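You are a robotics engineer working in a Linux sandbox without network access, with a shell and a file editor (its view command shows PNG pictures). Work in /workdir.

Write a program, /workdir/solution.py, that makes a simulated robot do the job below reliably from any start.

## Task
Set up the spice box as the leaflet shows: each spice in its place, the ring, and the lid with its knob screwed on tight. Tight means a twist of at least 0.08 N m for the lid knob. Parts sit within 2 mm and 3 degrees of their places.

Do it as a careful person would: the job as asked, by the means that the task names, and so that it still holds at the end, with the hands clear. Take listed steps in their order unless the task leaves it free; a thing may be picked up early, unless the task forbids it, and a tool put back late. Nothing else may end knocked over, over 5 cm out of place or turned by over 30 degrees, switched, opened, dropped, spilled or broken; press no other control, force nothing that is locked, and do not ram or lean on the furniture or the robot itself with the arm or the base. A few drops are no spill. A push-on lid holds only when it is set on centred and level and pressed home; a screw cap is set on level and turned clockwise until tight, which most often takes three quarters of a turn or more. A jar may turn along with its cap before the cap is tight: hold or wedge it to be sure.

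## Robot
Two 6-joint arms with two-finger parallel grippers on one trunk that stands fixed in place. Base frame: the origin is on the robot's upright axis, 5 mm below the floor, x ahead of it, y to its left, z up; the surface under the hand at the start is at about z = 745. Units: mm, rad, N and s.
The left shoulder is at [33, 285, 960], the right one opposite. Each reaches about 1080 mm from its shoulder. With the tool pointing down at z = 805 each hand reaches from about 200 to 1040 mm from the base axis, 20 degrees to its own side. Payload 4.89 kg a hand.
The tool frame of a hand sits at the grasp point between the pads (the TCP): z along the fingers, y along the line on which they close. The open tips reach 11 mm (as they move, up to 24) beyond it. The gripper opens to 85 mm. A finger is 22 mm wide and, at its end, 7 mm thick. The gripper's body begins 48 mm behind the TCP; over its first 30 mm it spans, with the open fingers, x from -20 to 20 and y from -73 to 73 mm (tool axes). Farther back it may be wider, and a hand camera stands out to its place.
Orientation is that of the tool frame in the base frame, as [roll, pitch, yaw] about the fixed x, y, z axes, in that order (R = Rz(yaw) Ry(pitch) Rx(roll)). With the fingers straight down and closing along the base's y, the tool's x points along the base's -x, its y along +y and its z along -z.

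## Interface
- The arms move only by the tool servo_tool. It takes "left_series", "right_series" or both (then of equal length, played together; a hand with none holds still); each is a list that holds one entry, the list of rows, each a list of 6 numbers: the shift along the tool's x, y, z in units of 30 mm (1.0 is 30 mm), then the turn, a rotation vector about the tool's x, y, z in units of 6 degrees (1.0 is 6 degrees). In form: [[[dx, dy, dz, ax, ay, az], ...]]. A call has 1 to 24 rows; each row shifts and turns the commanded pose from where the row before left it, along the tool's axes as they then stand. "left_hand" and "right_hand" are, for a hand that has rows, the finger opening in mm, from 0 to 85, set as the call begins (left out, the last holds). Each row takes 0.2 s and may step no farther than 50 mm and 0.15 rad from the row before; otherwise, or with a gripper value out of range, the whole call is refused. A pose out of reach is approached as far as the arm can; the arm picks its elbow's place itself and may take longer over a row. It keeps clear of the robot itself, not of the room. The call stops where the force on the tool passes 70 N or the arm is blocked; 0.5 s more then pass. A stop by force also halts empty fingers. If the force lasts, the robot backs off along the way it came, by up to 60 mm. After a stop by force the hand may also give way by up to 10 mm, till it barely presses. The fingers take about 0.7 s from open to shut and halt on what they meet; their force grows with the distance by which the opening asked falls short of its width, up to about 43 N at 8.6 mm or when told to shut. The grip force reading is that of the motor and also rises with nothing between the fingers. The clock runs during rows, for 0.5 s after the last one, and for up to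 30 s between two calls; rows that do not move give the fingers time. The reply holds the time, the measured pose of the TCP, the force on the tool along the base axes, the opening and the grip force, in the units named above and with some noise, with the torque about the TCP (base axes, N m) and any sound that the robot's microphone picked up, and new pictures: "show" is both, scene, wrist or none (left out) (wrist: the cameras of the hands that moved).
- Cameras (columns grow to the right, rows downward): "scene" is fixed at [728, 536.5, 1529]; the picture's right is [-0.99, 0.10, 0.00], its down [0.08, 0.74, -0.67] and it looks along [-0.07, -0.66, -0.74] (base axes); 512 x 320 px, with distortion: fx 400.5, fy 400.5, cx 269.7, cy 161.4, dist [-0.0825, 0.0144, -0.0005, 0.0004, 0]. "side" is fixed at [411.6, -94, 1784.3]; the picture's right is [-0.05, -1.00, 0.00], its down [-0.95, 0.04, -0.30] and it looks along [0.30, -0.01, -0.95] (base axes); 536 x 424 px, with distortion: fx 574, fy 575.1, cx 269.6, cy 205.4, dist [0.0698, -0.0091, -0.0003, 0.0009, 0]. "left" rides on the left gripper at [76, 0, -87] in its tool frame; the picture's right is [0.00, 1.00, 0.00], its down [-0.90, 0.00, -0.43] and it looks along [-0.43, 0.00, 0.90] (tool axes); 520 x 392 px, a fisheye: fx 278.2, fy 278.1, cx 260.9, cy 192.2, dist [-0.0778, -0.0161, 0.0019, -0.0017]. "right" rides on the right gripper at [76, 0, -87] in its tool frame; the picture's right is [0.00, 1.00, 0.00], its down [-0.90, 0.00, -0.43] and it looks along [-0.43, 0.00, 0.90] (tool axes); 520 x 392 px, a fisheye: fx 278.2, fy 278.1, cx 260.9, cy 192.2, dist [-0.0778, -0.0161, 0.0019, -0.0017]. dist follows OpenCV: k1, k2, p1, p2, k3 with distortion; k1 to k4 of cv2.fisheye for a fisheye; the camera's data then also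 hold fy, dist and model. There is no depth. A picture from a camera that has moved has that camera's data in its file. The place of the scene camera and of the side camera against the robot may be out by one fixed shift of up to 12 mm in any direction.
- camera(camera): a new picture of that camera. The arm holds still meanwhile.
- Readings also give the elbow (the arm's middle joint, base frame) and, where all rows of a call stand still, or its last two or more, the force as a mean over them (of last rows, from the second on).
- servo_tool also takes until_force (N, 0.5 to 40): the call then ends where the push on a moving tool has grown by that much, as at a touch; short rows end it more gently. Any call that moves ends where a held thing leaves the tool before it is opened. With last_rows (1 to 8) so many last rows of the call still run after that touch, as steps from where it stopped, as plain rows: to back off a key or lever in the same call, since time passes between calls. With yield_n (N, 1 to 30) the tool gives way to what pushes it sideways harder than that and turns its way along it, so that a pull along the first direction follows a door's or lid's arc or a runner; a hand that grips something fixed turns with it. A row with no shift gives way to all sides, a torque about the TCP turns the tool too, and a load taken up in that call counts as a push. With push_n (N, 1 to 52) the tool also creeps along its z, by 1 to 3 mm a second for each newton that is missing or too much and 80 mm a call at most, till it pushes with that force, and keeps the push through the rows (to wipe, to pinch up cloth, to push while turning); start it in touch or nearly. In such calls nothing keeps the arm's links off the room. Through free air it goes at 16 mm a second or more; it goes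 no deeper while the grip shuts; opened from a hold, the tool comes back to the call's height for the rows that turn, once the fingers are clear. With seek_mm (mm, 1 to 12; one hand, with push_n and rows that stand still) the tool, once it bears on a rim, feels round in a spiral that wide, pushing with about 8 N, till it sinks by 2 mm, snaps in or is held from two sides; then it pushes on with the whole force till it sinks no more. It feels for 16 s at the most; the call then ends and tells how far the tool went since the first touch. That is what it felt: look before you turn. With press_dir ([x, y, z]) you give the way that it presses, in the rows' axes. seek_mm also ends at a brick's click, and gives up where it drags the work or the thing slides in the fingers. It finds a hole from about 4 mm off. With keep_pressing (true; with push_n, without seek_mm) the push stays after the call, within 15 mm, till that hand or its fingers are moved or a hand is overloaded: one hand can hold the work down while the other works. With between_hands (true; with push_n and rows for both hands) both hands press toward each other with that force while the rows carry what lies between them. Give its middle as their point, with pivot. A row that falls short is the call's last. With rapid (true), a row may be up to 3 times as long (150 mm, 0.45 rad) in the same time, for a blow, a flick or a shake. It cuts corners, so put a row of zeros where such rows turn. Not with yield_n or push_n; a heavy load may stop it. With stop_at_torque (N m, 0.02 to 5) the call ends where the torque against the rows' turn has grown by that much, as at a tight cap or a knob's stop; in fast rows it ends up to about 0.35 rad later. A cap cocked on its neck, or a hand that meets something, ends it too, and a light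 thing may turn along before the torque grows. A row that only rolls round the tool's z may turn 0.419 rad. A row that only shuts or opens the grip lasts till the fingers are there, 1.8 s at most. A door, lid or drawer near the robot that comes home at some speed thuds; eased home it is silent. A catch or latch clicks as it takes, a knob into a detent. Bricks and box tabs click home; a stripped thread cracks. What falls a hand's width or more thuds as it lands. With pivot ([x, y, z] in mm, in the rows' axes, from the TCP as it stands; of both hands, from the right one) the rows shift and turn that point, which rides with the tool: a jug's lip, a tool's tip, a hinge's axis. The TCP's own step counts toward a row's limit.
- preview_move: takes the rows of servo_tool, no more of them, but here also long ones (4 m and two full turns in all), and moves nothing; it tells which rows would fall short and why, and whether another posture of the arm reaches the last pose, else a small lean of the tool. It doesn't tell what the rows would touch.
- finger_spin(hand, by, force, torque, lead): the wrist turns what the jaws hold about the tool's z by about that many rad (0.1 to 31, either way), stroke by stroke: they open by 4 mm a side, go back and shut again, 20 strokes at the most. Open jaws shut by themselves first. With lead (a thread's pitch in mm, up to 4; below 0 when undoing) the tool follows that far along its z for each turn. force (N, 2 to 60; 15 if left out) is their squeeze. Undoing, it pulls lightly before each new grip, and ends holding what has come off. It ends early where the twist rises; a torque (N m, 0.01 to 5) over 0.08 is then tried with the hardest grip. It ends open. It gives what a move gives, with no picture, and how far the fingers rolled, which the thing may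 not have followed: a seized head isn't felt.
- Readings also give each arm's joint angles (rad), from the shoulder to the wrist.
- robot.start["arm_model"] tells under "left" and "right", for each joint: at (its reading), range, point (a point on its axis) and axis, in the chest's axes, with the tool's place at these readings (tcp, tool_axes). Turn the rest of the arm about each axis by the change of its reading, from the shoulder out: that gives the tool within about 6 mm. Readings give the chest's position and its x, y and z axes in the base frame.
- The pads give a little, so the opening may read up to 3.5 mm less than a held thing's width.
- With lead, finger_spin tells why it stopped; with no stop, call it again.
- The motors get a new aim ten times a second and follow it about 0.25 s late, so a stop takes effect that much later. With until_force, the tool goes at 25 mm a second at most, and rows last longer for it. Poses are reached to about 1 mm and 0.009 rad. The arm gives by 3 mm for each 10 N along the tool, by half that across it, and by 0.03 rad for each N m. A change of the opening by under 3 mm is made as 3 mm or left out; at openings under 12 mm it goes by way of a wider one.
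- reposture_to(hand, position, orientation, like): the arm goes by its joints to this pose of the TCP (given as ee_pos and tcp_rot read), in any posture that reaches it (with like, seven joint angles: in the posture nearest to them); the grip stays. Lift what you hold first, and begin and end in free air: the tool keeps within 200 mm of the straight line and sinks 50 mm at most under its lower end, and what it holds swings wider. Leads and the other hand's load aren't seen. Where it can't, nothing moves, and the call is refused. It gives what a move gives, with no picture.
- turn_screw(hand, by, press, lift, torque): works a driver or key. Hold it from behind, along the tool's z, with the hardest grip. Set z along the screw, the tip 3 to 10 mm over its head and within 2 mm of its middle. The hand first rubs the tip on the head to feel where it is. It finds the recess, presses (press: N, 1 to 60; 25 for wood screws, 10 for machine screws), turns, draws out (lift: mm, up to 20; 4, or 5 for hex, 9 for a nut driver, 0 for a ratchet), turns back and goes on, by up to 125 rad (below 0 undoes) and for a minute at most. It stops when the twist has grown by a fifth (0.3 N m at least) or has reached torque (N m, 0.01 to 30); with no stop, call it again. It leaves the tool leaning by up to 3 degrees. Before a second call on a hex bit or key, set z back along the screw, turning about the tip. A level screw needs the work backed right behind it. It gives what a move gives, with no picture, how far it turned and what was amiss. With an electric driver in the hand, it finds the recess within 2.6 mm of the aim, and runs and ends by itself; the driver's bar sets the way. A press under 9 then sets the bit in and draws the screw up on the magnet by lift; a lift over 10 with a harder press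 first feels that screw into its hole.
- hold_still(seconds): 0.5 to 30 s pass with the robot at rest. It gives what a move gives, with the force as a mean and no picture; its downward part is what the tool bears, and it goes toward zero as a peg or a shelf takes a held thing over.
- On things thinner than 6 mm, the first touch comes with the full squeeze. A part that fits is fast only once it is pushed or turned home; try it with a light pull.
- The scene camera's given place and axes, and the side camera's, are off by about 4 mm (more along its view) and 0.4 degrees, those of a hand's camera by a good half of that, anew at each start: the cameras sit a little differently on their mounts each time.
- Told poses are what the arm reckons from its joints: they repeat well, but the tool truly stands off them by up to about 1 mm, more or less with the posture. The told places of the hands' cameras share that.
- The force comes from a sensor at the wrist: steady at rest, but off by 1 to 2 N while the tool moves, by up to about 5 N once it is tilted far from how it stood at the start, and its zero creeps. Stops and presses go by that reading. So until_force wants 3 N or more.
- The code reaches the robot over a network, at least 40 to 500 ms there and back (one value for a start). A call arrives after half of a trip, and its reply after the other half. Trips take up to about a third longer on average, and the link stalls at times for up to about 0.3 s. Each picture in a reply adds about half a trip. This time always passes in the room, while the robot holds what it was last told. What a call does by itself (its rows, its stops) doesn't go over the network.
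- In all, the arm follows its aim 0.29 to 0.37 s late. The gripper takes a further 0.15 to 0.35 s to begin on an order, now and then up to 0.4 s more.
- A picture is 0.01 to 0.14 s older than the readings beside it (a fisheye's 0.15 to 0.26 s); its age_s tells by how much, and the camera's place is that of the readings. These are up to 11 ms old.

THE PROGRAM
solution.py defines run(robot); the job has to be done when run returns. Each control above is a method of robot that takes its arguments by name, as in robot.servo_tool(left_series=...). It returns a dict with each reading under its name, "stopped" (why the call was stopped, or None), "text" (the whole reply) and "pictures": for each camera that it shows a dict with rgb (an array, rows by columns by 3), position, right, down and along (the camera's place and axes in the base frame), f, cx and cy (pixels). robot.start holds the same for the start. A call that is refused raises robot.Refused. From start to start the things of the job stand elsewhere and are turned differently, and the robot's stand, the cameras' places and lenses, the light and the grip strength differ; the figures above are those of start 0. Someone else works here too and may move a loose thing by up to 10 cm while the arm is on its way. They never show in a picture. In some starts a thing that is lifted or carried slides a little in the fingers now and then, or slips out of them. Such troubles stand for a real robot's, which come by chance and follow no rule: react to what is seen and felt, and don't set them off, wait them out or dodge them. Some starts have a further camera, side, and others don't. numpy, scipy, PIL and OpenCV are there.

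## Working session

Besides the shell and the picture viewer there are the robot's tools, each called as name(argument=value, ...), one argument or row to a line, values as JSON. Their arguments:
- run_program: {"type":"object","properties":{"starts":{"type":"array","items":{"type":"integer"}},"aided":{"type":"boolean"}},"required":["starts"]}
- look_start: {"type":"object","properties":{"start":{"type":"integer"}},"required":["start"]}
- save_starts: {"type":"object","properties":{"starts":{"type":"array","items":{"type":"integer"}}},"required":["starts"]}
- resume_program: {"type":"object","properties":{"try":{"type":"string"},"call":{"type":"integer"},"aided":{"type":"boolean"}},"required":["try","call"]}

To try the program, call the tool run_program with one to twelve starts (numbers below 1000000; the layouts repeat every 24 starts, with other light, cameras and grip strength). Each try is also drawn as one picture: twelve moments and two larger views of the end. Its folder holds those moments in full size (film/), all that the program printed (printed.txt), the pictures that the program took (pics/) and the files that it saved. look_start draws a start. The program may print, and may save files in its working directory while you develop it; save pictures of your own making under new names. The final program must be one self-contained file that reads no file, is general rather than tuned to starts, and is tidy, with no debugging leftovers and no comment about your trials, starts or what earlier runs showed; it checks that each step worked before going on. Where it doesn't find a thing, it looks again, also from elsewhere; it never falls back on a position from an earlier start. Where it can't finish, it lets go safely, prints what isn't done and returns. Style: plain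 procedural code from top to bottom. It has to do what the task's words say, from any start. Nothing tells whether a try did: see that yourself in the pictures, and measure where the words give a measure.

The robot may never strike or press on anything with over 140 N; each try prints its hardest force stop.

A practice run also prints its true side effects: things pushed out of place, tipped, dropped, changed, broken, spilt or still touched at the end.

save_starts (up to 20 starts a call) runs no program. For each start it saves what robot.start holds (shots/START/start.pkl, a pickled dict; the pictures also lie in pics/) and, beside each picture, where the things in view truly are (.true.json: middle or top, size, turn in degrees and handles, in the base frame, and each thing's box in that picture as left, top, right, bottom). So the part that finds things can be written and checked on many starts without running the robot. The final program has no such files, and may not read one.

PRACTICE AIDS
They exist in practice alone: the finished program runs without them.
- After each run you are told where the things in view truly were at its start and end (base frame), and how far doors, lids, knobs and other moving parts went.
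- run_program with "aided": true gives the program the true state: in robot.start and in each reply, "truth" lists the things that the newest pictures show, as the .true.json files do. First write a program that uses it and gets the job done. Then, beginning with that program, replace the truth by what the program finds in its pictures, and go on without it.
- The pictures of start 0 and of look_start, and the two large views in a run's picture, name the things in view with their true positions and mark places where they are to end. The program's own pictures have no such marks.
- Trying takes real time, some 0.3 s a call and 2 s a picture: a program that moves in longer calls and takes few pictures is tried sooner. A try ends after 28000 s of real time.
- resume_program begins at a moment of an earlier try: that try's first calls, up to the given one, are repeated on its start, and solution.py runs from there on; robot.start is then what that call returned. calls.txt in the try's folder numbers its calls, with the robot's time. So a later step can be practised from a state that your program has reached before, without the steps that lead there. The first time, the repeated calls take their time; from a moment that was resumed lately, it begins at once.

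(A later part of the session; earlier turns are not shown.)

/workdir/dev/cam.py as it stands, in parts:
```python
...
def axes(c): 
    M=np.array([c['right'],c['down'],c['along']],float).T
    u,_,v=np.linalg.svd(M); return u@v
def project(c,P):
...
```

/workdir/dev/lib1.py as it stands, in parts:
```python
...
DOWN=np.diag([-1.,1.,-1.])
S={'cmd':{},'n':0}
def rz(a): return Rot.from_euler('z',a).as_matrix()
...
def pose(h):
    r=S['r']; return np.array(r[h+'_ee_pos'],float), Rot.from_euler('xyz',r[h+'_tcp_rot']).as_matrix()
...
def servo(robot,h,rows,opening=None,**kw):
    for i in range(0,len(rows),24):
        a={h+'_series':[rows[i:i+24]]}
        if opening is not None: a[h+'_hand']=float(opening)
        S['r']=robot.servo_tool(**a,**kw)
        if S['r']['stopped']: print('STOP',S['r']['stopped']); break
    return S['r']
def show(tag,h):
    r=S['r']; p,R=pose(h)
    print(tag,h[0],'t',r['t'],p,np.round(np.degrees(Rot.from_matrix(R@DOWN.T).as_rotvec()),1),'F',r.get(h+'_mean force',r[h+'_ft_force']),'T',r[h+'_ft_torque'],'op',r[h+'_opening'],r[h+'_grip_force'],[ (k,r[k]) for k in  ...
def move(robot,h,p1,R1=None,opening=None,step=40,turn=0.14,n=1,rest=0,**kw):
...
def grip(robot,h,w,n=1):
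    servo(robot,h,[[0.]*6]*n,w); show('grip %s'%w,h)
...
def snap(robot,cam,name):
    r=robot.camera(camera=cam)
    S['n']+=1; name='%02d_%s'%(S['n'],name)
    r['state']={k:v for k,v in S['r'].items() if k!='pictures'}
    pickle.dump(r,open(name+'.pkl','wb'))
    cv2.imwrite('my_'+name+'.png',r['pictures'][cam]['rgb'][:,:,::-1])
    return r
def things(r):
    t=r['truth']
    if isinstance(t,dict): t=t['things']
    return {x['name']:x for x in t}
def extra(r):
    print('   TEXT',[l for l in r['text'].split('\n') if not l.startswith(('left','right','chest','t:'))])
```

```bash
cd /workdir/runs; cat $(ls -d */ | tail -1)printed.txt | cut -c1-400
```

```text
start r t 269.5 [677.6 -89.1 848.7] [0.1 0.2 0.1] F [0.75, 0.45, 0.57] T [0.0, 0.17, 0.0] op 31.2 30.9 []
spin r t 299.1 [678.7 -88.9 848.1] [ 0.2  0.7 -1. ] F [-0.75, 0.05, -0.11] T [-0.05, -0.01, -0.02] op 46.8 0.0 []
   TEXT ['fingers rolled: 6.301', 'strokes: 4']
{'stopped': None, 't': 299.1, 'fingers rolled': 6.301, 'strokes': 4, 'pictures': {}}
     [('lid knob', [679.0, -89.0, 828.0], -80.0, 0), ('glazed lid', [679.0, -89.0, 808.0], 86.0, 0), ('sealing ring', [678.0, -89.0, 801.0], 36.0, 0), ('spice tin', [678.0, -89.0, 776.0], -90.0, 0)]
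spin r t 328.9 [679.4 -88.8 847.7] [ 0.9  0.8 -2.2] F [-0.63, 0.03, 0.0] T [0.0, -0.01, -0.02] op 46.0 0.1 []
   TEXT ['fingers rolled: 6.301', 'strokes: 4']
{'stopped': None, 't': 328.9, 'fingers rolled': 6.301, 'strokes': 4, 'pictures': {}}
     [('lid knob', [679.0, -89.0, 827.0], -82.0, 0), ('glazed lid', [679.0, -89.0, 808.0], 85.0, 0), ('sealing ring', [678.0, -89.0, 801.0], 36.0, 0), ('spice tin', [678.0, -89.0, 776.0], -90.0, 0)]
spin r t 360.9 [678.9 -88.  850. ] [ 0.7  0.9 -2.9] F [0.02, 0.12, -0.02] T [-0.03, -0.01, -0.01] op 46.4 0.1 []
   TEXT ['fingers rolled: 6.301', 'strokes: 4']
{'stopped': None, 't': 360.9, 'fingers rolled': 6.301, 'strokes': 4, 'pictures': {}}
     [('lid knob', [679.0, -88.0, 826.0], -82.0, 0), ('glazed lid', [679.0, -88.0, 808.0], 71.0, 0), ('sealing ring', [679.0, -89.0, 801.0], 35.0, 0), ('spice tin', [678.0, -89.0, 776.0], -91.0, 0)]
spin r t 394.1 [678.1 -87.8 852.7] [ 0.4  0.7 -3.7] F [-0.03, 0.11, -0.01] T [-0.01, -0.01, 0.0] op 47.2 0.1 []
   TEXT ['fingers rolled: 6.301', 'strokes: 4']
{'stopped': None, 't': 394.1, 'fingers rolled': 6.301, 'strokes': 4, 'pictures': {}}
     [('lid knob', [678.0, -88.0, 826.0], -82.0, 0), ('glazed lid', [678.0, -88.0, 808.0], 85.0, 0), ('sealing ring', [679.0, -89.0, 801.0], 7.0, 0), ('spice tin', [678.0, -89.0, 776.0], -91.0, 0)]
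spin r t 426.9 [678.  -89.1 854.9] [ 0.9  0.7 -4.1] F [-0.07, 0.53, -0.12] T [-0.08, -0.03, -0.01] op 47.2 0.0 []
   TEXT ['fingers rolled: 6.301', 'strokes: 4']
{'stopped': None, 't': 426.9, 'fingers rolled': 6.301, 'strokes': 4, 'pictures': {}}
     [('lid knob', [679.0, -89.0, 826.0], -82.0, 0), ('glazed lid', [679.0, -89.0, 808.0], 86.0, 0), ('sealing ring', [679.0, -89.0, 801.0], -37.0, 0), ('spice tin', [678.0, -89.0, 776.0], -91.0, 0)]
spin r t 461.6 [679.6 -90.  863.3] [ 0.9  0.2 45.9] F [0.26, -0.02, 1.09] T [-0.02, 0.0, 0.0] op 0.0 23.6 []
   TEXT ['fingers rolled: 5.411', 'strokes: 3', 'stopped: the grip shut on nothing']
{'stopped': 'the grip shut on nothing', 't': 461.6, 'fingers rolled': 5.411, 'strokes': 3, 'pictures': {}}
     [('lid knob', [677.0, -87.0, 826.0], -32.0, 0), ('glazed lid', [677.0, -87.0, 808.0], 135.0, 0), ('sealing ring', [678.0, -88.0, 801.0], -40.0, 0), ('spice tin', [678.0, -88.0, 776.0], -91.0, 0)]
```

```bash
cd /workdir; cat dev/lib1.py > solution.py; cat >> solution.py <<'E'
def st(robot,tag):
    r=snap(robot,'right',tag); T=things(r)
    print('    ',[(n,T[n]['centre'],T[n]['yaw'],T[n]['tilt']) for n in ['lid knob','glazed lid','sealing ring','spice tin'] if n in T])
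def run(robot):
    S['r']=robot.hold_still(seconds=0.5)
    h='right'; show('start',h); print(S['r'].keys())
    p0,_=pose(h)
    for s in range(5):
        grip(robot,h,44,1)
        z=pose(h)[0][2] if s else p0[2]
        for a in (0,150):
            move(robot,h,[678.3,-89.3,z],rz(np.radians(a))@DOWN,turn=0.14)
        S['cmd']={}
        grip(robot,h,0,1)
        S['r']=robot.hold_still(seconds=0.5); show('gripped',h)
        r=servo(robot,h,[[0]*6]*3,push_n=12); show('push',h); extra(r)
        r=servo(robot,h,[[0,0,0,0,0,12.5/6]]*24,push_n=12,stop_at_torque=0.15); show('turn',h); extra(r)
        st(robot,'turn')
        S['cmd']={}
        if r['stopped']: break
    for i in range(14):
        r=servo(robot,h,[[0,0,0,0,0,2/6]]*2+[[0]*6]*2,push_n=15,keep_pressing=True); show('step',h); extra(r)
        if i%2: st(robot,'step')
E
```

```text
(no output)
```

resume_program(
  try="runs/007_start10",
  call=191,
  aided=true,
)

```text
start 10: the program ran to its end; ended at 368 s after 54 calls; force stops 0; side effects: spice knob is still touched; picture: runs/009_start10/film.png
truly, at the start (base frame, mm): spice tin middle [678.0, -89.0, 776.0], turned -90.0 degrees; salt cup middle [847.0, 135.0, 769.0], turned 90.0 degrees; turmeric cup middle [846.0, -35.0, 769.0], turned 90.0 degrees; mustard cup middle [844.0, -290.0, 769.0], turned 90.0 degrees; chilli cup middle [848.0, 220.0, 769.0], turned 90.0 degrees; coriander cup middle [878.0, -418.0, 769.0], turned 109.0 degrees; cardamom cup middle [847.0, 50.0, 769.0], turned 90.0 degrees; clove cup middle [830.0, -177.0, 769.0], turned -173.0 degrees; sealing ring middle [657.0, 189.0, 756.0], turned 37.0 degrees; glazed lid middle [676.0, -354.0, 767.0], turned 89.0 degrees; lid knob middle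 [824.0, -107.0, 764.0], turned -80.0 degrees; spice board middle [730.0, -89.0, 745.0], turned -90.0 degrees; napkin middle [781.0, 400.0, 766.0], its own corners [[904.0, 357.0, 741.0], [781.0, 388.0, 741.0], [715.0, 345.0, 741.0], [808.0, 501.0, 743.0]], 20% lying open; spice box leaflet middle [992.0, -91.0, 873.0], turned -90.0 degrees; pump cover middle [571.0, 616.0, 753.0], turned 90.0 degrees; pump impeller middle [486.0, 617.0, 756.0], turned 110.0 degrees
truly, at the end (base frame, mm): spice tin middle [679.0, -88.0, 776.0], turned -91.0 degrees; salt cup middle [679.0, -89.0, 773.0], turned 89.0 degrees; turmeric cup middle [743.0, -90.0, 773.0], turned 89.0 degrees; mustard cup middle [712.0, -34.0, 773.0], turned 149.0 degrees; chilli cup middle [648.0, -33.0, 773.0], turned 29.0 degrees; coriander cup middle [615.0, -88.0, 773.0], turned 108.0 degrees; cardamom cup middle [646.0, -143.0, 773.0], turned 151.0 degrees; clove cup middle [710.0, -145.0, 773.0], turned 127.0 degrees; sealing ring middle [680.0, -88.0, 801.0], turned 33.0 degrees; glazed lid middle [681.0, -88.0, 808.0], turned 68.0 degrees; lid knob middle [681.0, -88.0, 826.0], turned -100.0 degrees; spice board middle [730.0, -89.0, 745.0], turned -90.0 degrees; spice box leaflet middle [992.0, -91.0, 873.0], turned -90.0 degrees; pump impeller middle [486.0, 617.0, 756.0], turned 110.0 degrees; pump cover middle [571.0, 616.0, 753.0], turned 90.0 degrees; bearing ring middle [656.0, 616.0, 745.0], turned 90.0 degrees
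1, 0.43] op 31.2 30.6 []
   TEXT []
     [('lid knob', [680.0, -89.0, 826.0], -83.0, 0), ('glazed lid', [680.0, -89.0, 808.0], 85.0, 0), ('sealing ring', [680.0, -88.0, 801.0], 34.0, 0), ('spice tin', [679.0, -89.0, 776.0], -91.0, 0)]
step r t 353.6 [680.3 -88.6 843.9] [  0.1  -0.4 -52.1] F [-0.59, 0.31, 14.13] T [-0.06, 0.0, 0.51] op 31.2 30.9 []
   TEXT []
step r t 355.2 [680.4 -88.8 843.7] [  0.   -0.4 -56.3] F [-0.6, -0.01, 14.55] T [0.05, -0.03, 0.47] op 31.6 30.7 []
   TEXT []
     [('lid knob', [680.0, -88.0, 826.0], -87.0, 0), ('glazed lid', [680.0, -88.0, 808.0], 80.0, 0), ('sealing ring', [680.0, -88.0, 801.0], 34.0, 0), ('spice tin', [679.0, -89.0, 776.0], -91.0, 0)]
step r t 356.9 [680.4 -88.5 843.5] [  0.2  -0.3 -59.9] F [-0.74, -0.13, 15.61] T [-0.08, 0.0, 0.44] op 31.6 31.2 []
   TEXT []
step r t 358.4 [680.1 -88.8 843.4] [  0.1  -0.3 -63.9] F [-0.46, 0.31, 14.67] T [-0.04, 0.02, 0.56] op 31.6 30.3 []
   TEXT []
     [('lid knob', [680.0, -88.0, 826.0], -94.0, 0), ('glazed lid', [680.0, -88.0, 808.0], 74.0, 0), ('sealing ring', [680.0, -88.0, 801.0], 34.0, 0), ('spice tin', [679.0, -89.0, 776.0], -91.0, 0)]
step r t 360.1 [680.1 -88.9 843.2] [  0.1   0.  -67.9] F [-2.5, -0.13, 14.98] T [-0.07, 0.08, 0.53] op 31.6 30.8 []
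   TEXT []
step r t 361.7 [680.1 -88.9 843. ] [  0.1  -0.3 -71.9] F [-2.2, 0.14, 14.18] T [-0.07, 0.13, 0.48] op 31.6 31.0 []
   TEXT []
     [('lid knob', [680.0, -88.0, 826.0], -99.0, 0), ('glazed lid', [680.0, -88.0, 808.0], 69.0, 0), ('sealing ring', [680.0, -88.0, 801.0], 34.0, 0), ('spice tin', [679.0, -89.0, 776.0], -91.0, 0)]
step r t 363.4 [680.1 -88.9 842.3] [  0.2   0.  -76.3] F [-2.23, 0.16, 14.08] T [-0.07, 0.15, 0.48] op 31.6 30.8 []
   TEXT []
step r t 364.9 [680.2 -88.8 842. ] [ -0.   -0.2 -80.5] F [-1.69, -0.95, 14.57] T [-0.04, 0.19, 0.24] op 31.6 30.7 []
   TEXT []
     [('lid knob', [680.0, -88.0, 826.0], -99.0, 0), ('glazed lid', [680.0, -88.0, 808.0], 68.0, 0), ('sealing ring', [680.0, -88.0, 801.0], 34.0, 0), ('spice tin', [679.0, -88.0, 776.0], -91.0, 0)]
step r t 366.7 [680.1 -88.7 841.5] [  0.3  -0.5 -84.6] F [-1.51, -1.8, 14.34] T [-0.01, 0.08, 0.31] op 31.6 30.8 []
   TEXT []
step r t 368.2 [680.1 -89.2 841. ] [  0.1  -0.3 -88.3] F [-2.17, -1.6, 14.56] T [-0.04, 0.08, 0.44] op 31.2 30.7 []
   TEXT []
     [('lid knob', [681.0, -88.0, 826.0], -100.0, 0), ('glazed lid', [681.0, -88.0, 808.0], 68.0, 0), ('sealing ring', [680.0, -88.0, 801.0], 33.0, 0), ('spice tin', [679.0, -88.0, 776.0], -91.0, 0)]
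```

```bash
cd /workdir/runs; cat $(ls -d */ | tail -1)printed.txt | grep -v "TEXT \[\]" | cut -c1-300
```

```text
start r t 269.5 [677.5 -89.1 848.7] [0.1 0.2 0.1] F [0.75, 0.45, 0.57] T [0.0, 0.17, 0.0] op 31.2 31.7 []
dict_keys(['stopped', 'text', 't', 'left_ee_pos', 'left_tcp_rot', 'left_ft_force', 'left_mean force', 'left_ft_torque', 'left_opening', 'left_grip_force', 'left_joint angles', 'left_elbow', 'right_ee_pos', 'right_tcp_rot', 'right_ft_force', 'right_mean force', 'right_ft_torque', 'right_opening', 'ri
grip 44 r t 270.9 [677.5 -89.1 848.7] [0.1 0.2 0.1] F [0.44, 0.42, 0.45] T [-0.05, 0.05, -0.01] op 43.9 0.0 []
move err [0.4 0.1 0.3] r t 271.8 [678.7 -89.2 849. ] [ 0.1  0.2 -0. ] F [0.2, 0.1, 0.5] T [0.0, 0.04, -0.01] op 43.9 0.2 []
move err [0.4 0.3 0.2] r t 276.3 [678.7 -89.  848.9] [ -0.5   0.3 149.9] F [0.0, 0.2, 0.0] T [-0.02, -0.01, -0.01] op 43.9 0.2 []
grip 0 r t 278.2 [678.7 -89.  849. ] [ -0.5   0.3 149.8] F [0.11, 0.32, 0.0] T [-0.01, 0.01, 0.0] op 31.6 30.8 []
gripped r t 279.3 [678.7 -89.  849. ] [ -0.5   0.3 149.8] F [0.08, 0.31, -0.07] T [-0.05, 0.0, -0.01] op 31.6 30.5 []
push r t 280.7 [678.8 -88.9 848.9] [ -0.5   0.3 149.8] F [-2.62, -0.92, 11.08] T [-0.06, 0.14, 0.0] op 31.6 30.8 []
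turn r t 286.2 [680.  -88.4 847.8] [ 3.000e-01 -1.000e-01 -1.497e+02] F [1.0, 0.2, 12.6] T [0.17, 0.14, 0.01] op 31.6 31.1 []
     [('lid knob', [680.0, -89.0, 828.0], -19.0, 0), ('glazed lid', [680.0, -89.0, 808.0], 88.0, 0), ('sealing ring', [679.0, -89.0, 801.0], 36.0, 0), ('spice tin', [678.0, -89.0, 776.0], -90.0, 0)]
grip 44 r t 288.1 [679.9 -88.5 847.9] [ 3.000e-01 -1.000e-01 -1.497e+02] F [0.18, 0.1, 0.53] T [0.0, 0.03, -0.01] op 43.9 0.0 []
move err [-1.1 -1.1 -5.7] r t 292.7 [677.2 -90.4 842.2] [-0.   0.  -0.2] F [0.2, 0.0, -0.2] T [0.01, 0.04, -0.01] op 43.9 0.1 []
move err [ 0.1 -0.1  0. ] r t 297.2 [678.4 -89.4 847.9] [ -0.4   0.6 149.9] F [0.3, 0.2, -0.5] T [-0.03, 0.05, -0.01] op 43.9 0.0 []
grip 0 r t 298.5 [678.2 -89.2 848.1] [ -0.4   0.6 149.8] F [0.0, 0.56, -0.09] T [-0.06, 0.02, -0.01] op 31.2 30.9 []
gripped r t 299.6 [678.2 -89.2 848.1] [ -0.4   0.6 149.8] F [-0.2, 0.76, 0.14] T [-0.02, 0.02, -0.01] op 31.2 30.5 []
push r t 300.9 [678.3 -89.2 848. ] [ -0.5   0.7 149.8] F [-2.71, -0.55, 11.16] T [-0.09, 0.13, -0.01] op 31.2 30.6 []
turn r t 306.5 [678.7 -89.6 847.3] [-1.000e-01  0.000e+00 -1.501e+02] F [-3.0, -1.4, 13.2] T [-0.08, 0.12, 0.02] op 31.2 30.9 []
     [('lid knob', [679.0, -90.0, 827.0], 41.0, 0), ('glazed lid', [679.0, -90.0, 808.0], 88.0, 0), ('sealing ring', [679.0, -89.0, 801.0], 36.0, 0), ('spice tin', [679.0, -89.0, 776.0], -90.0, 0)]
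grip 44 r t 308.4 [678.7 -89.6 847.3] [-1.000e-01  0.000e+00 -1.501e+02] F [0.12, 0.14, 0.41] T [-0.04, 0.01, 0.0] op 43.9 0.0 []
move err [ 0.2  0.1 -6. ] r t 312.9 [678.5 -89.2 841.3] [-0.3 -0.3  0.2] F [0.3, 0.3, 0.1] T [-0.03, 0.05, -0.01] op 43.9 0.1 []
move err [ 0.8  0.2 -0.4] r t 317.4 [679.1 -89.1 846.9] [6.000e-01 1.000e-01 1.499e+02] F [0.2, 0.1, -0.4] T [-0.02, 0.04, 0.0] op 43.9 0.0 []
grip 0 r t 318.8 [678.7 -89.1 847.2] [6.000e-01 1.000e-01 1.498e+02] F [0.11, -0.23, -0.05] T [0.02, 0.03, -0.01] op 31.6 30.8 []
gripped r t 319.9 [678.7 -89.1 847.2] [6.000e-01 1.000e-01 1.498e+02] F [0.14, -0.31, 0.07] T [0.04, 0.04, -0.01] op 31.6 31.0 []
push r t 321.2 [678.8 -89.1 847.1] [6.000e-01 1.000e-01 1.498e+02] F [-2.63, -1.46, 11.76] T [-0.04, 0.15, -0.01] op 31.6 30.7 []
turn r t 326.8 [678.6 -89.4 846.5] [ 2.000e-01 -1.000e-01 -1.501e+02] F [-2.9, -0.8, 12.2] T [-0.13, -0.07, 0.01] op 31.6 30.2 []
     [('lid knob', [680.0, -90.0, 827.0], 101.0, 0), ('glazed lid', [680.0, -90.0, 808.0], 88.0, 0), ('sealing ring', [679.0, -89.0, 801.0], 36.0, 0), ('spice tin', [679.0, -89.0, 776.0], -90.0, 0)]
grip 44 r t 328.7 [678.5 -89.4 846.5] [ 2.000e-01 -1.000e-01 -1.501e+02] F [0.23, 0.16, 0.1] T [0.0, 0.04, -0.02] op 43.9 0.0 []
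move err [ 0.3  0.5 -6.1] r t 333.2 [678.6 -88.8 840.4] [0.  0.4 0.2] F [0.1, 0.5, 0.1] T [-0.05, 0.02, -0.01] op 43.9 0.1 []
move err [ 0.3  0.1 -0.1] r t 337.8 [678.6 -89.2 846.4] [  0.3  -0.2 149.7] F [-0.2, 0.0, 0.0] T [0.03, -0.03, 0.0] op 43.9 0.0 []
grip 0 r t 339.1 [678.6 -89.3 846.6] [  0.3  -0.2 149.6] F [-0.15, 0.08, 0.15] T [0.03, 0.0, -0.01] op 31.6 31.1 []
gripped r t 340.2 [678.7 -89.3 846.6] [  0.3  -0.2 149.6] F [-0.21, 0.01, 0.29] T [0.0, -0.01, 0.0] op 31.6 30.8 []
push r t 341.5 [678.7 -89.2 846.5] [  0.3  -0.2 149.6] F [-2.74, -1.16, 11.12] T [-0.03, 0.1, 0.0] op 31.6 30.5 []
STOP stopped in row 16 (right hand): the torque grew by the amount asked; the commanded pose is now the measured one
turn r t 345.4 [679.5 -89.3 845.7] [ -0.   -0.1 -33.1] F [-0.2, 0.7, 0.6] T [0.02, -0.03, -0.07] op 31.6 30.6 []
   TEXT ['stopped in row 16 (right hand): the torque grew by the amount asked; the commanded pose is now the measured one']
     [('lid knob', [680.0, -90.0, 826.0], -81.0, 0), ('glazed lid', [680.0, -90.0, 808.0], 86.0, 0), ('sealing ring', [679.0, -89.0, 801.0], 34.0, 0), ('spice tin', [679.0, -89.0, 776.0], -90.0, 0)]
step r t 347.1 [679.9 -89.3 845.4] [ -0.2  -0.4 -36.3] F [-3.42, -1.35, 15.23] T [-0.08, 0.15, 0.43] op 32.0 30.5 []
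step r t 348.6 [680.2 -89.2 845. ] [ -0.3  -0.3 -40.3] F [-1.66, -1.38, 14.38] T [-0.04, 0.07, 0.41] op 31.6 31.1 []
     [('lid knob', [680.0, -89.0, 826.0], -83.0, 0), ('glazed lid', [680.0, -89.0, 808.0], 85.0, 0), ('sealing ring', [680.0, -89.0, 801.0], 34.0, 0), ('spice tin', [679.0, -89.0, 776.0], -91.0, 0)]
step r t 350.4 [680.2 -89.2 844.5] [ -0.2  -0.2 -44.3] F [-1.17, -1.74, 14.42] T [-0.06, 0.01, 0.32] op 31.6 30.8 []
step r t 351.9 [680.4 -89.1 844.2] [ -0.1  -0.3 -48.3] F [-0.9, -1.57, 13.85] T [-0.06, 0.01, 0.43] op 31.2 30.6 []
     [('lid knob', [680.0, -89.0, 826.0], -83.0, 0), ('glazed lid', [680.0, -89.0, 808.0], 85.0, 0), ('sealing ring', [680.0, -88.0, 801.0], 34.0, 0), ('spice tin', [679.0, -89.0, 776.0], -91.0, 0)]
step r t 353.6 [680.3 -88.6 843.9] [  0.1  -0.4 -52.1] F [-0.59, 0.31, 14.13] T [-0.06, 0.0, 0.51] op 31.2 30.9 []
step r t 355.2 [680.4 -88.8 843.7] [  0.   -0.4 -56.3] F [-0.6, -0.01, 14.55] T [0.05, -0.03, 0.47] op 31.6 30.7 []
     [('lid knob', [680.0, -88.0, 826.0], -87.0, 0), ('glazed lid', [680.0, -88.0, 808.0], 80.0, 0), ('sealing ring', [680.0, -88.0, 801.0], 34.0, 0), ('spice tin', [679.0, -89.0, 776.0], -91.0, 0)]
step r t 356.9 [680.4 -88.5 843.5] [  0.2  -0.3 -59.9] F [-0.74, -0.13, 15.61] T [-0.08, 0.0, 0.44] op 31.6 31.2 []
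step r t 358.4 [680.1 -88.8 843.4] [  0.1  -0.3 -63.9] F [-0.46, 0.31, 14.67] T [-0.04, 0.02, 0.56] op 31.6 30.3 []
     [('lid knob', [680.0, -88.0, 826.0], -94.0, 0), ('glazed lid', [680.0, -88.0, 808.0], 74.0, 0), ('sealing ring', [680.0, -88.0, 801.0], 34.0, 0), ('spice tin', [679.0, -89.0, 776.0], -91.0, 0)]
step r t 360.1 [680.1 -88.9 843.2] [  0.1   0.  -67.9] F [-2.5, -0.13, 14.98] T [-0.07, 0.08, 0.53] op 31.6 30.8 []
step r t 361.7 [680.1 -88.9 843. ] [  0.1  -0.3 -71.9] F [-2.2, 0.14, 14.18] T [-0.07, 0.13, 0.48] op 31.6 31.0 []
     [('lid knob', [680.0, -88.0, 826.0], -99.0, 0), ('glazed lid', [680.0, -88.0, 808.0], 69.0, 0), ('sealing ring', [680.0, -88.0, 801.0], 34.0, 0), ('spice tin', [679.0, -89.0, 776.0], -91.0, 0)]
step r t 363.4 [680.1 -88.9 842.3] [  0.2   0.  -76.3] F [-2.23, 0.16, 14.08] T [-0.07, 0.15, 0.48] op 31.6 30.8 []
step r t 364.9 [680.2 -88.8 842. ] [ -0.   -0.2 -80.5] F [-1.69, -0.95, 14.57] T [-0.04, 0.19, 0.24] op 31.6 30.7 []
     [('lid knob', [680.0, -88.0, 826.0], -99.0, 0), ('glazed lid', [680.0, -88.0, 808.0], 68.0, 0), ('sealing ring', [680.0, -88.0, 801.0], 34.0, 0), ('spice tin', [679.0, -88.0, 776.0], -91.0, 0)]
step r t 366.7 [680.1 -88.7 841.5] [  0.3  -0.5 -84.6] F [-1.51, -1.8, 14.34] T [-0.01, 0.08, 0.31] op 31.6 30.8 []
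step r t 368.2 [680.1 -89.2 841. ] [  0.1  -0.3 -88.3] F [-2.17, -1.6, 14.56] T [-0.04, 0.08, 0.44] op 31.2 30.7 []
     [('lid knob', [681.0, -88.0, 826.0], -100.0, 0), ('glazed lid', [681.0, -88.0, 808.0], 68.0, 0), ('sealing ring', [680.0, -88.0, 801.0], 33.0, 0), ('spice tin', [679.0, -88.0, 776.0], -91.0, 0)]
```

```bash
cd /workdir; cat > dev/data.py <<'E'
import pickle,glob,os,numpy as np
def load(pattern):
    out=[]
    for f in sorted(glob.glob(pattern)):
        r=pickle.load(open(f,'rb'))
        if 'state' not in r: continue
        h=list(r['pictures'])[0]
        t=r.get('truth') or []
        if isinstance(t,dict): t=t['things']
        out.append(dict(name=os.path.basename(f)[:-4],file=f,hand=h,pic=r['pictures'][h],state=r['state'],truth={x['name']:x for x in t}))
    return out
E
cat > dev/t2.py <<'E'
import sys; sys.path.insert(0,'/workdir/dev')
from cam import *; from data import load
D=load('runs/006_start10/*.pkl')+load('runs/007_start10/*.pkl')
def tip(w): return np.sqrt(57.5**2-(w/2-5.7)**2)-33
def blocks(w):
    t=tip(w); y=w/2
    return [(11,[(y,t),(y+8,t),(y+8,t-38),(y,t-38)]),
            (8,[(y+6,t-1),(y+13,t-2),(y+16,t-38),(y+6,t-38)]),
            (20,[(y+1,t-49),(y+8,t-38),(y+18,t-38),(y+20,t-48),(20,-90),(6,-90)]),
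            (14,[(y+12,t-38),(y+38,t-44),(y+40,t-54),(y*0.25+62,-85),(20,-90)]),
            (20,[(0,-48),(22,-48),(40,-80),(0,-80)]),(38,[(0,-72),(38,-72),(38,-82),(0,-82)])]
ims=[]
for n in ['36_cardamom_above','38_cardamom_held','57_lid_above','02_lid_held','01_salt_above','18_knobside1']:
    d=[x for x in D if x['name']==n][0]; h=d['hand']; s=d['state']
    p=np.array(s[h+'_ee_pos']); R=Rot.from_euler('xyz',s[h+'_tcp_rot']).as_matrix(); w=s[h+'_opening']
    im=(255*(d['pic']['rgb'][:,:,::-1]/255.)**0.55).astype(np.uint8).copy()
    for hx,poly in blocks(w):
        for sg in (1,-1):
            q=np.array(poly,float); q=np.vstack([q+(np.roll(q,-1,0)-q)*k/4 for k in range(4)])
            P=np.array([[x,sg*a,b] for x in (-hx,hx) for a,b in q])
            uv=project(d['pic'],p+P@R.T)
            cv2.polylines(im,[cv2.convexHull(uv.astype(np.int32))],True,(0,0,255),1)
    ims.append(cv2.resize(im[::-1,::-1],None,fx=1.15,fy=1.15))
    print(n,w,(np.array(d['pic']['position'])-p)@R, np.round(R.T@axes(d['pic']),4).ravel())
cv2.imwrite('dev/a.png',np.vstack([np.hstack(ims[:3]),np.hstack(ims[3:])]))
E
python3 dev/t2.py
```

```text
36_cardamom_above 69.9 [ 74.77357097  -0.99347264 -86.44915324] [-8.000e-04 -9.028e-01 -4.300e-01  1.000e+00 -7.000e-04 -4.000e-04
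  1.000e-04 -4.300e-01  9.028e-01]
38_cardamom_held 52.0 [ 74.67132301  -1.15617711 -86.34909828] [ 1.100e-03 -9.027e-01 -4.302e-01  1.000e+00  9.000e-04  7.000e-04
 -3.000e-04 -4.302e-01  9.027e-01]
57_lid_above 23.7 [ 74.66190016  -1.41923012 -86.47425311] [ 5.000e-04 -9.032e-01 -4.293e-01  1.000e+00  6.000e-04 -1.000e-04
  4.000e-04 -4.293e-01  9.032e-01]
02_lid_held 5.6 [ 74.56064514  -0.81923212 -86.37551189] [ 4.000e-04 -9.030e-01 -4.297e-01  1.000e+00  4.000e-04  0.000e+00
  2.000e-04 -4.297e-01  9.030e-01]
01_salt_above 70.5 [ 75.00022341  -0.1314597  -85.89993718] [-3.000e-04 -9.029e-01 -4.299e-01  1.000e+00 -5.000e-04  3.000e-04
 -5.000e-04 -4.299e-01  9.029e-01]
18_knobside1 85.2 [ 75.1519271   -0.35997222 -86.0185926 ] [ 7.000e-04 -9.028e-01 -4.301e-01  1.000e+00  5.000e-04  4.000e-04
 -2.000e-04 -4.301e-01  9.028e-01]
```

View /workdir/dev/a.png

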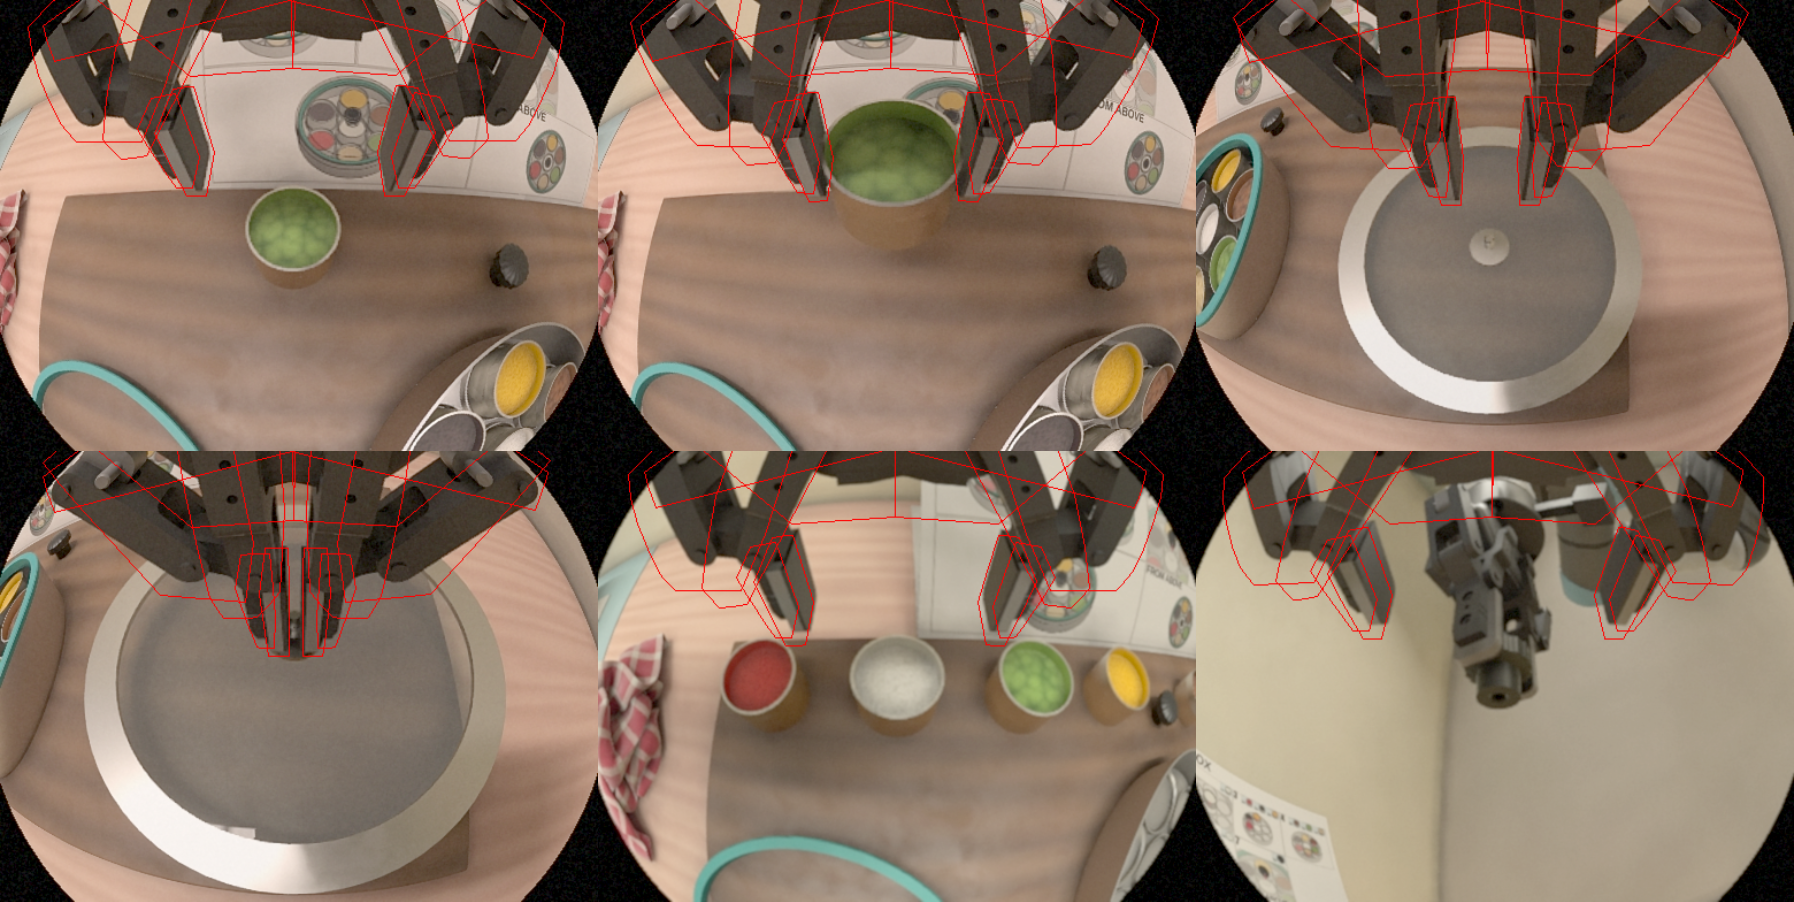

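```bash
cd /workdir; ls; ls dev runs; cat dev/lib1.py; cat dev/cam.py dev/data.py dev/v.py dev/t2.py
```

```text
dev
pics
runs
shots
solution.py
start0
dev:
a.png
b.png
c.png
cam.py
data.py
leaf0.png
leaf1.png
leaf2.png
leaf3.png
leaf4.png
leaf5.png
leaf6.png
leaf7.png
leaf8.png
leafs.py
lib0.py
lib1.py
m_left_0.png
m_left_1.png
m_right_0.png
m_right_1.png
m_scene_0.png
m_scene_1.png
m_side_0.png
m_side_1.png
mont.py
summ.py
t1.py
t2.py
v.py

runs:
002_start1
004_start3
005_start3
006_start10
007_start10
008_start10
009_start10
import numpy as np, cv2, pickle
from scipy.spatial.transform import Rotation as Rot
DOWN=np.diag([-1.,1.,-1.])
S={'cmd':{},'n':0}
def rz(a): return Rot.from_euler('z',a).as_matrix()
def ry(a): return Rot.from_euler('y',a).as_matrix()
def rx(a): return Rot.from_euler('x',a).as_matrix()
def tip(w): return 11+np.sqrt(57.5**2-(37-(85.4-w)/2)**2)-44
def pose(h):
    r=S['r']; return np.array(r[h+'_ee_pos'],float), Rot.from_euler('xyz',r[h+'_tcp_rot']).as_matrix()
def rows_to(p,R,p1,R1,step=40,turn=0.14,n=1):
    w=Rot.from_matrix(R.T@R1).as_rotvec()
    n=int(max(n,np.ceil(np.linalg.norm(p1-p)/step),np.ceil(np.linalg.norm(w)/turn)))
    rows=[];Rc=R
    for i in range(n):
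        rows.append([*map(float,Rc.T@(p1-p)/n/30),*map(float,np.degrees(w/n)/6)])
        Rc=Rc@Rot.from_rotvec(w/n).as_matrix()
    return rows
def servo(robot,h,rows,opening=None,**kw):
    for i in range(0,len(rows),24):
        a={h+'_series':[rows[i:i+24]]}
        if opening is not None: a[h+'_hand']=float(opening)
        S['r']=robot.servo_tool(**a,**kw)
        if S['r']['stopped']: print('STOP',S['r']['stopped']); break
    return S['r']
def show(tag,h):
    r=S['r']; p,R=pose(h)
    print(tag,h[0],'t',r['t'],p,np.round(np.degrees(Rot.from_matrix(R@DOWN.T).as_rotvec()),1),'F',r.get(h+'_mean force',r[h+'_ft_force']),'T',r[h+'_ft_torque'],'op',r[h+'_opening'],r[h+'_grip_force'],[ (k,r[k]) for k in r if 'sound' in k or 'hear' in k])
def move(robot,h,p1,R1=None,opening=None,step=40,turn=0.14,n=1,rest=0,**kw):
    p,R=S['cmd'].get(h) or pose(h)
    R1=R if R1 is None else R1; p1=np.array(p1,float)
    r=servo(robot,h,rows_to(p,R,p1,R1,step,turn,n)+[[0.]*6]*rest,opening,**kw)
    p,R=pose(h)
    if r['stopped'] or kw or np.linalg.norm(p-p1)>3: S['cmd'][h]=(p,R)
    else: S['cmd'][h]=(p1+0.4*(p-p1),R1@Rot.from_rotvec(0.4*Rot.from_matrix(R1.T@R).as_rotvec()).as_matrix())
    show('move err %s'%np.round(p-p1,1),h)
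    return r
def grip(robot,h,w,n=1):
    servo(robot,h,[[0.]*6]*n,w); show('grip %s'%w,h)
CAMP=np.array([76,0,-87.]); CAMA=np.array([-0.4305,0,0.9026])
def cam_pose(target,dist,elev,yaw):
    R=rz(yaw)@ry(elev-np.arctan2(0.9026,0.4305))@DOWN
    return np.array(target)-dist*(R@CAMA)-R@CAMP,R
def snap(robot,cam,name):
    r=robot.camera(camera=cam)
    S['n']+=1; name='%02d_%s'%(S['n'],name)
    r['state']={k:v for k,v in S['r'].items() if k!='pictures'}
    pickle.dump(r,open(name+'.pkl','wb'))
    cv2.imwrite('my_'+name+'.png',r['pictures'][cam]['rgb'][:,:,::-1])
    return r
def things(r):
    t=r['truth']
    if isinstance(t,dict): t=t['things']
    return {x['name']:x for x in t}
def extra(r):
    print('   TEXT',[l for l in r['text'].split('\n') if not l.startswith(('left','right','chest','t:'))])
import numpy as np, cv2, pickle, json, os
from scipy.spatial.transform import Rotation as Rot
def axes(c): 
    M=np.array([c['right'],c['down'],c['along']],float).T
    u,_,v=np.linalg.svd(M); return u@v
def project(c,P):
    q=(np.asarray(P,float)-np.array(c['position']))@axes(c)
    k=c['dist']
    if c['model']=='fisheye':
        r=np.hypot(q[...,0],q[...,1])+1e-9; t=np.arctan2(r,q[...,2]); t2=t*t
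        s=t*(1+t2*(k[0]+t2*(k[1]+t2*(k[2]+t2*k[3]))))/r
        x,y=q[...,0]*s,q[...,1]*s
    else:
        a,b=q[...,0]/q[...,2],q[...,1]/q[...,2]; r2=a*a+b*b
        s=1+r2*(k[0]+r2*(k[1]+r2*k[4]))
        x=a*s+2*k[2]*a*b+k[3]*(r2+2*a*a); y=b*s+k[2]*(r2+2*b*b)+2*k[3]*a*b
    return np.stack([c['f']*x+c['cx'],c['fy']*y+c['cy']],-1)
def rect(c,o,u,v,w,h,s=1.):
    a,b=np.meshgrid((np.arange(int(w*s))+.5)/s-w/2,(np.arange(int(h*s))+.5)/s-h/2)
    P=np.array(o)+a[...,None]*np.array(u)+b[...,None]*np.array(v)
    m=project(c,P).astype(np.float32)
    return cv2.remap(c['rgb'],m[...,0],m[...,1],cv2.INTER_CUBIC)
def truth(s):
    d={}
    for c in ['scene','right','left','side']:
        p='/workdir/shots/%d/pics/000_%s.true.json'%(s,c)
        if os.path.exists(p):
            for t in json.load(open(p))['things']: d[t['name']]=t
    return d
def rz(a): return Rot.from_euler('z',a).as_matrix()
import pickle,glob,os,numpy as np
def load(pattern):
    out=[]
    for f in sorted(glob.glob(pattern)):
        r=pickle.load(open(f,'rb'))
        if 'state' not in r: continue
        h=list(r['pictures'])[0]
        t=r.get('truth') or []
        if isinstance(t,dict): t=t['things']
        out.append(dict(name=os.path.basename(f)[:-4],file=f,hand=h,pic=r['pictures'][h],state=r['state'],truth={x['name']:x for x in t}))
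    return out
import cv2,numpy as np,sys
# usage: v.py out scale cols files...
out,s,cols=sys.argv[1],float(sys.argv[2]),int(sys.argv[3])
ims=[]
for f in sys.argv[4:]:
    im=cv2.imread(f)
    if im.shape[:2]==(392,520): im=im[::-1,::-1]
    im=(255*(im/255.)**0.75).astype(np.uint8)
    im=cv2.resize(im,None,fx=s,fy=s,interpolation=cv2.INTER_CUBIC)
    cv2.putText(im,f.split('/')[-1][:-4],(4,16),0,.55,(0,255,255),1)
    ims.append(im)
H=max(i.shape[0] for i in ims);W=max(i.shape[1] for i in ims)
ims=[np.pad(i,((0,H-i.shape[0]),(0,W-i.shape[1]),(0,0))) for i in ims]
while len(ims)%cols: ims.append(ims[0]*0)
cv2.imwrite('/workdir/dev/'+out+'.png',np.vstack([np.hstack(ims[i:i+cols]) for i in range(0,len(ims),cols)]))
import sys; sys.path.insert(0,'/workdir/dev')
from cam import *; from data import load
D=load('runs/006_start10/*.pkl')+load('runs/007_start10/*.pkl')
def tip(w): return np.sqrt(57.5**2-(w/2-5.7)**2)-33
def blocks(w):
    t=tip(w); y=w/2
    return [(11,[(y,t),(y+8,t),(y+8,t-38),(y,t-38)]),
            (8,[(y+6,t-1),(y+13,t-2),(y+16,t-38),(y+6,t-38)]),
            (20,[(y+1,t-49),(y+8,t-38),(y+18,t-38),(y+20,t-48),(20,-90),(6,-90)]),
            (14,[(y+12,t-38),(y+38,t-44),(y+40,t-54),(y*0.25+62,-85),(20,-90)]),
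            (20,[(0,-48),(22,-48),(40,-80),(0,-80)]),(38,[(0,-72),(38,-72),(38,-82),(0,-82)])]
ims=[]
for n in ['36_cardamom_above','38_cardamom_held','57_lid_above','02_lid_held','01_salt_above','18_knobside1']:
    d=[x for x in D if x['name']==n][0]; h=d['hand']; s=d['state']
    p=np.array(s[h+'_ee_pos']); R=Rot.from_euler('xyz',s[h+'_tcp_rot']).as_matrix(); w=s[h+'_opening']
    im=(255*(d['pic']['rgb'][:,:,::-1]/255.)**0.55).astype(np.uint8).copy()
    for hx,poly in blocks(w):
        for sg in (1,-1):
            q=np.array(poly,float); q=np.vstack([q+(np.roll(q,-1,0)-q)*k/4 for k in range(4)])
            P=np.array([[x,sg*a,b] for x in (-hx,hx) for a,b in q])
            uv=project(d['pic'],p+P@R.T)
            cv2.polylines(im,[cv2.convexHull(uv.astype(np.int32))],True,(0,0,255),1)
    ims.append(cv2.resize(im[::-1,::-1],None,fx=1.15,fy=1.15))
    print(n,w,(np.array(d['pic']['position'])-p)@R, np.round(R.T@axes(d['pic']),4).ravel())
cv2.imwrite('dev/a.png',np.vstack([np.hstack(ims[:3]),np.hstack(ims[3:])]))
```

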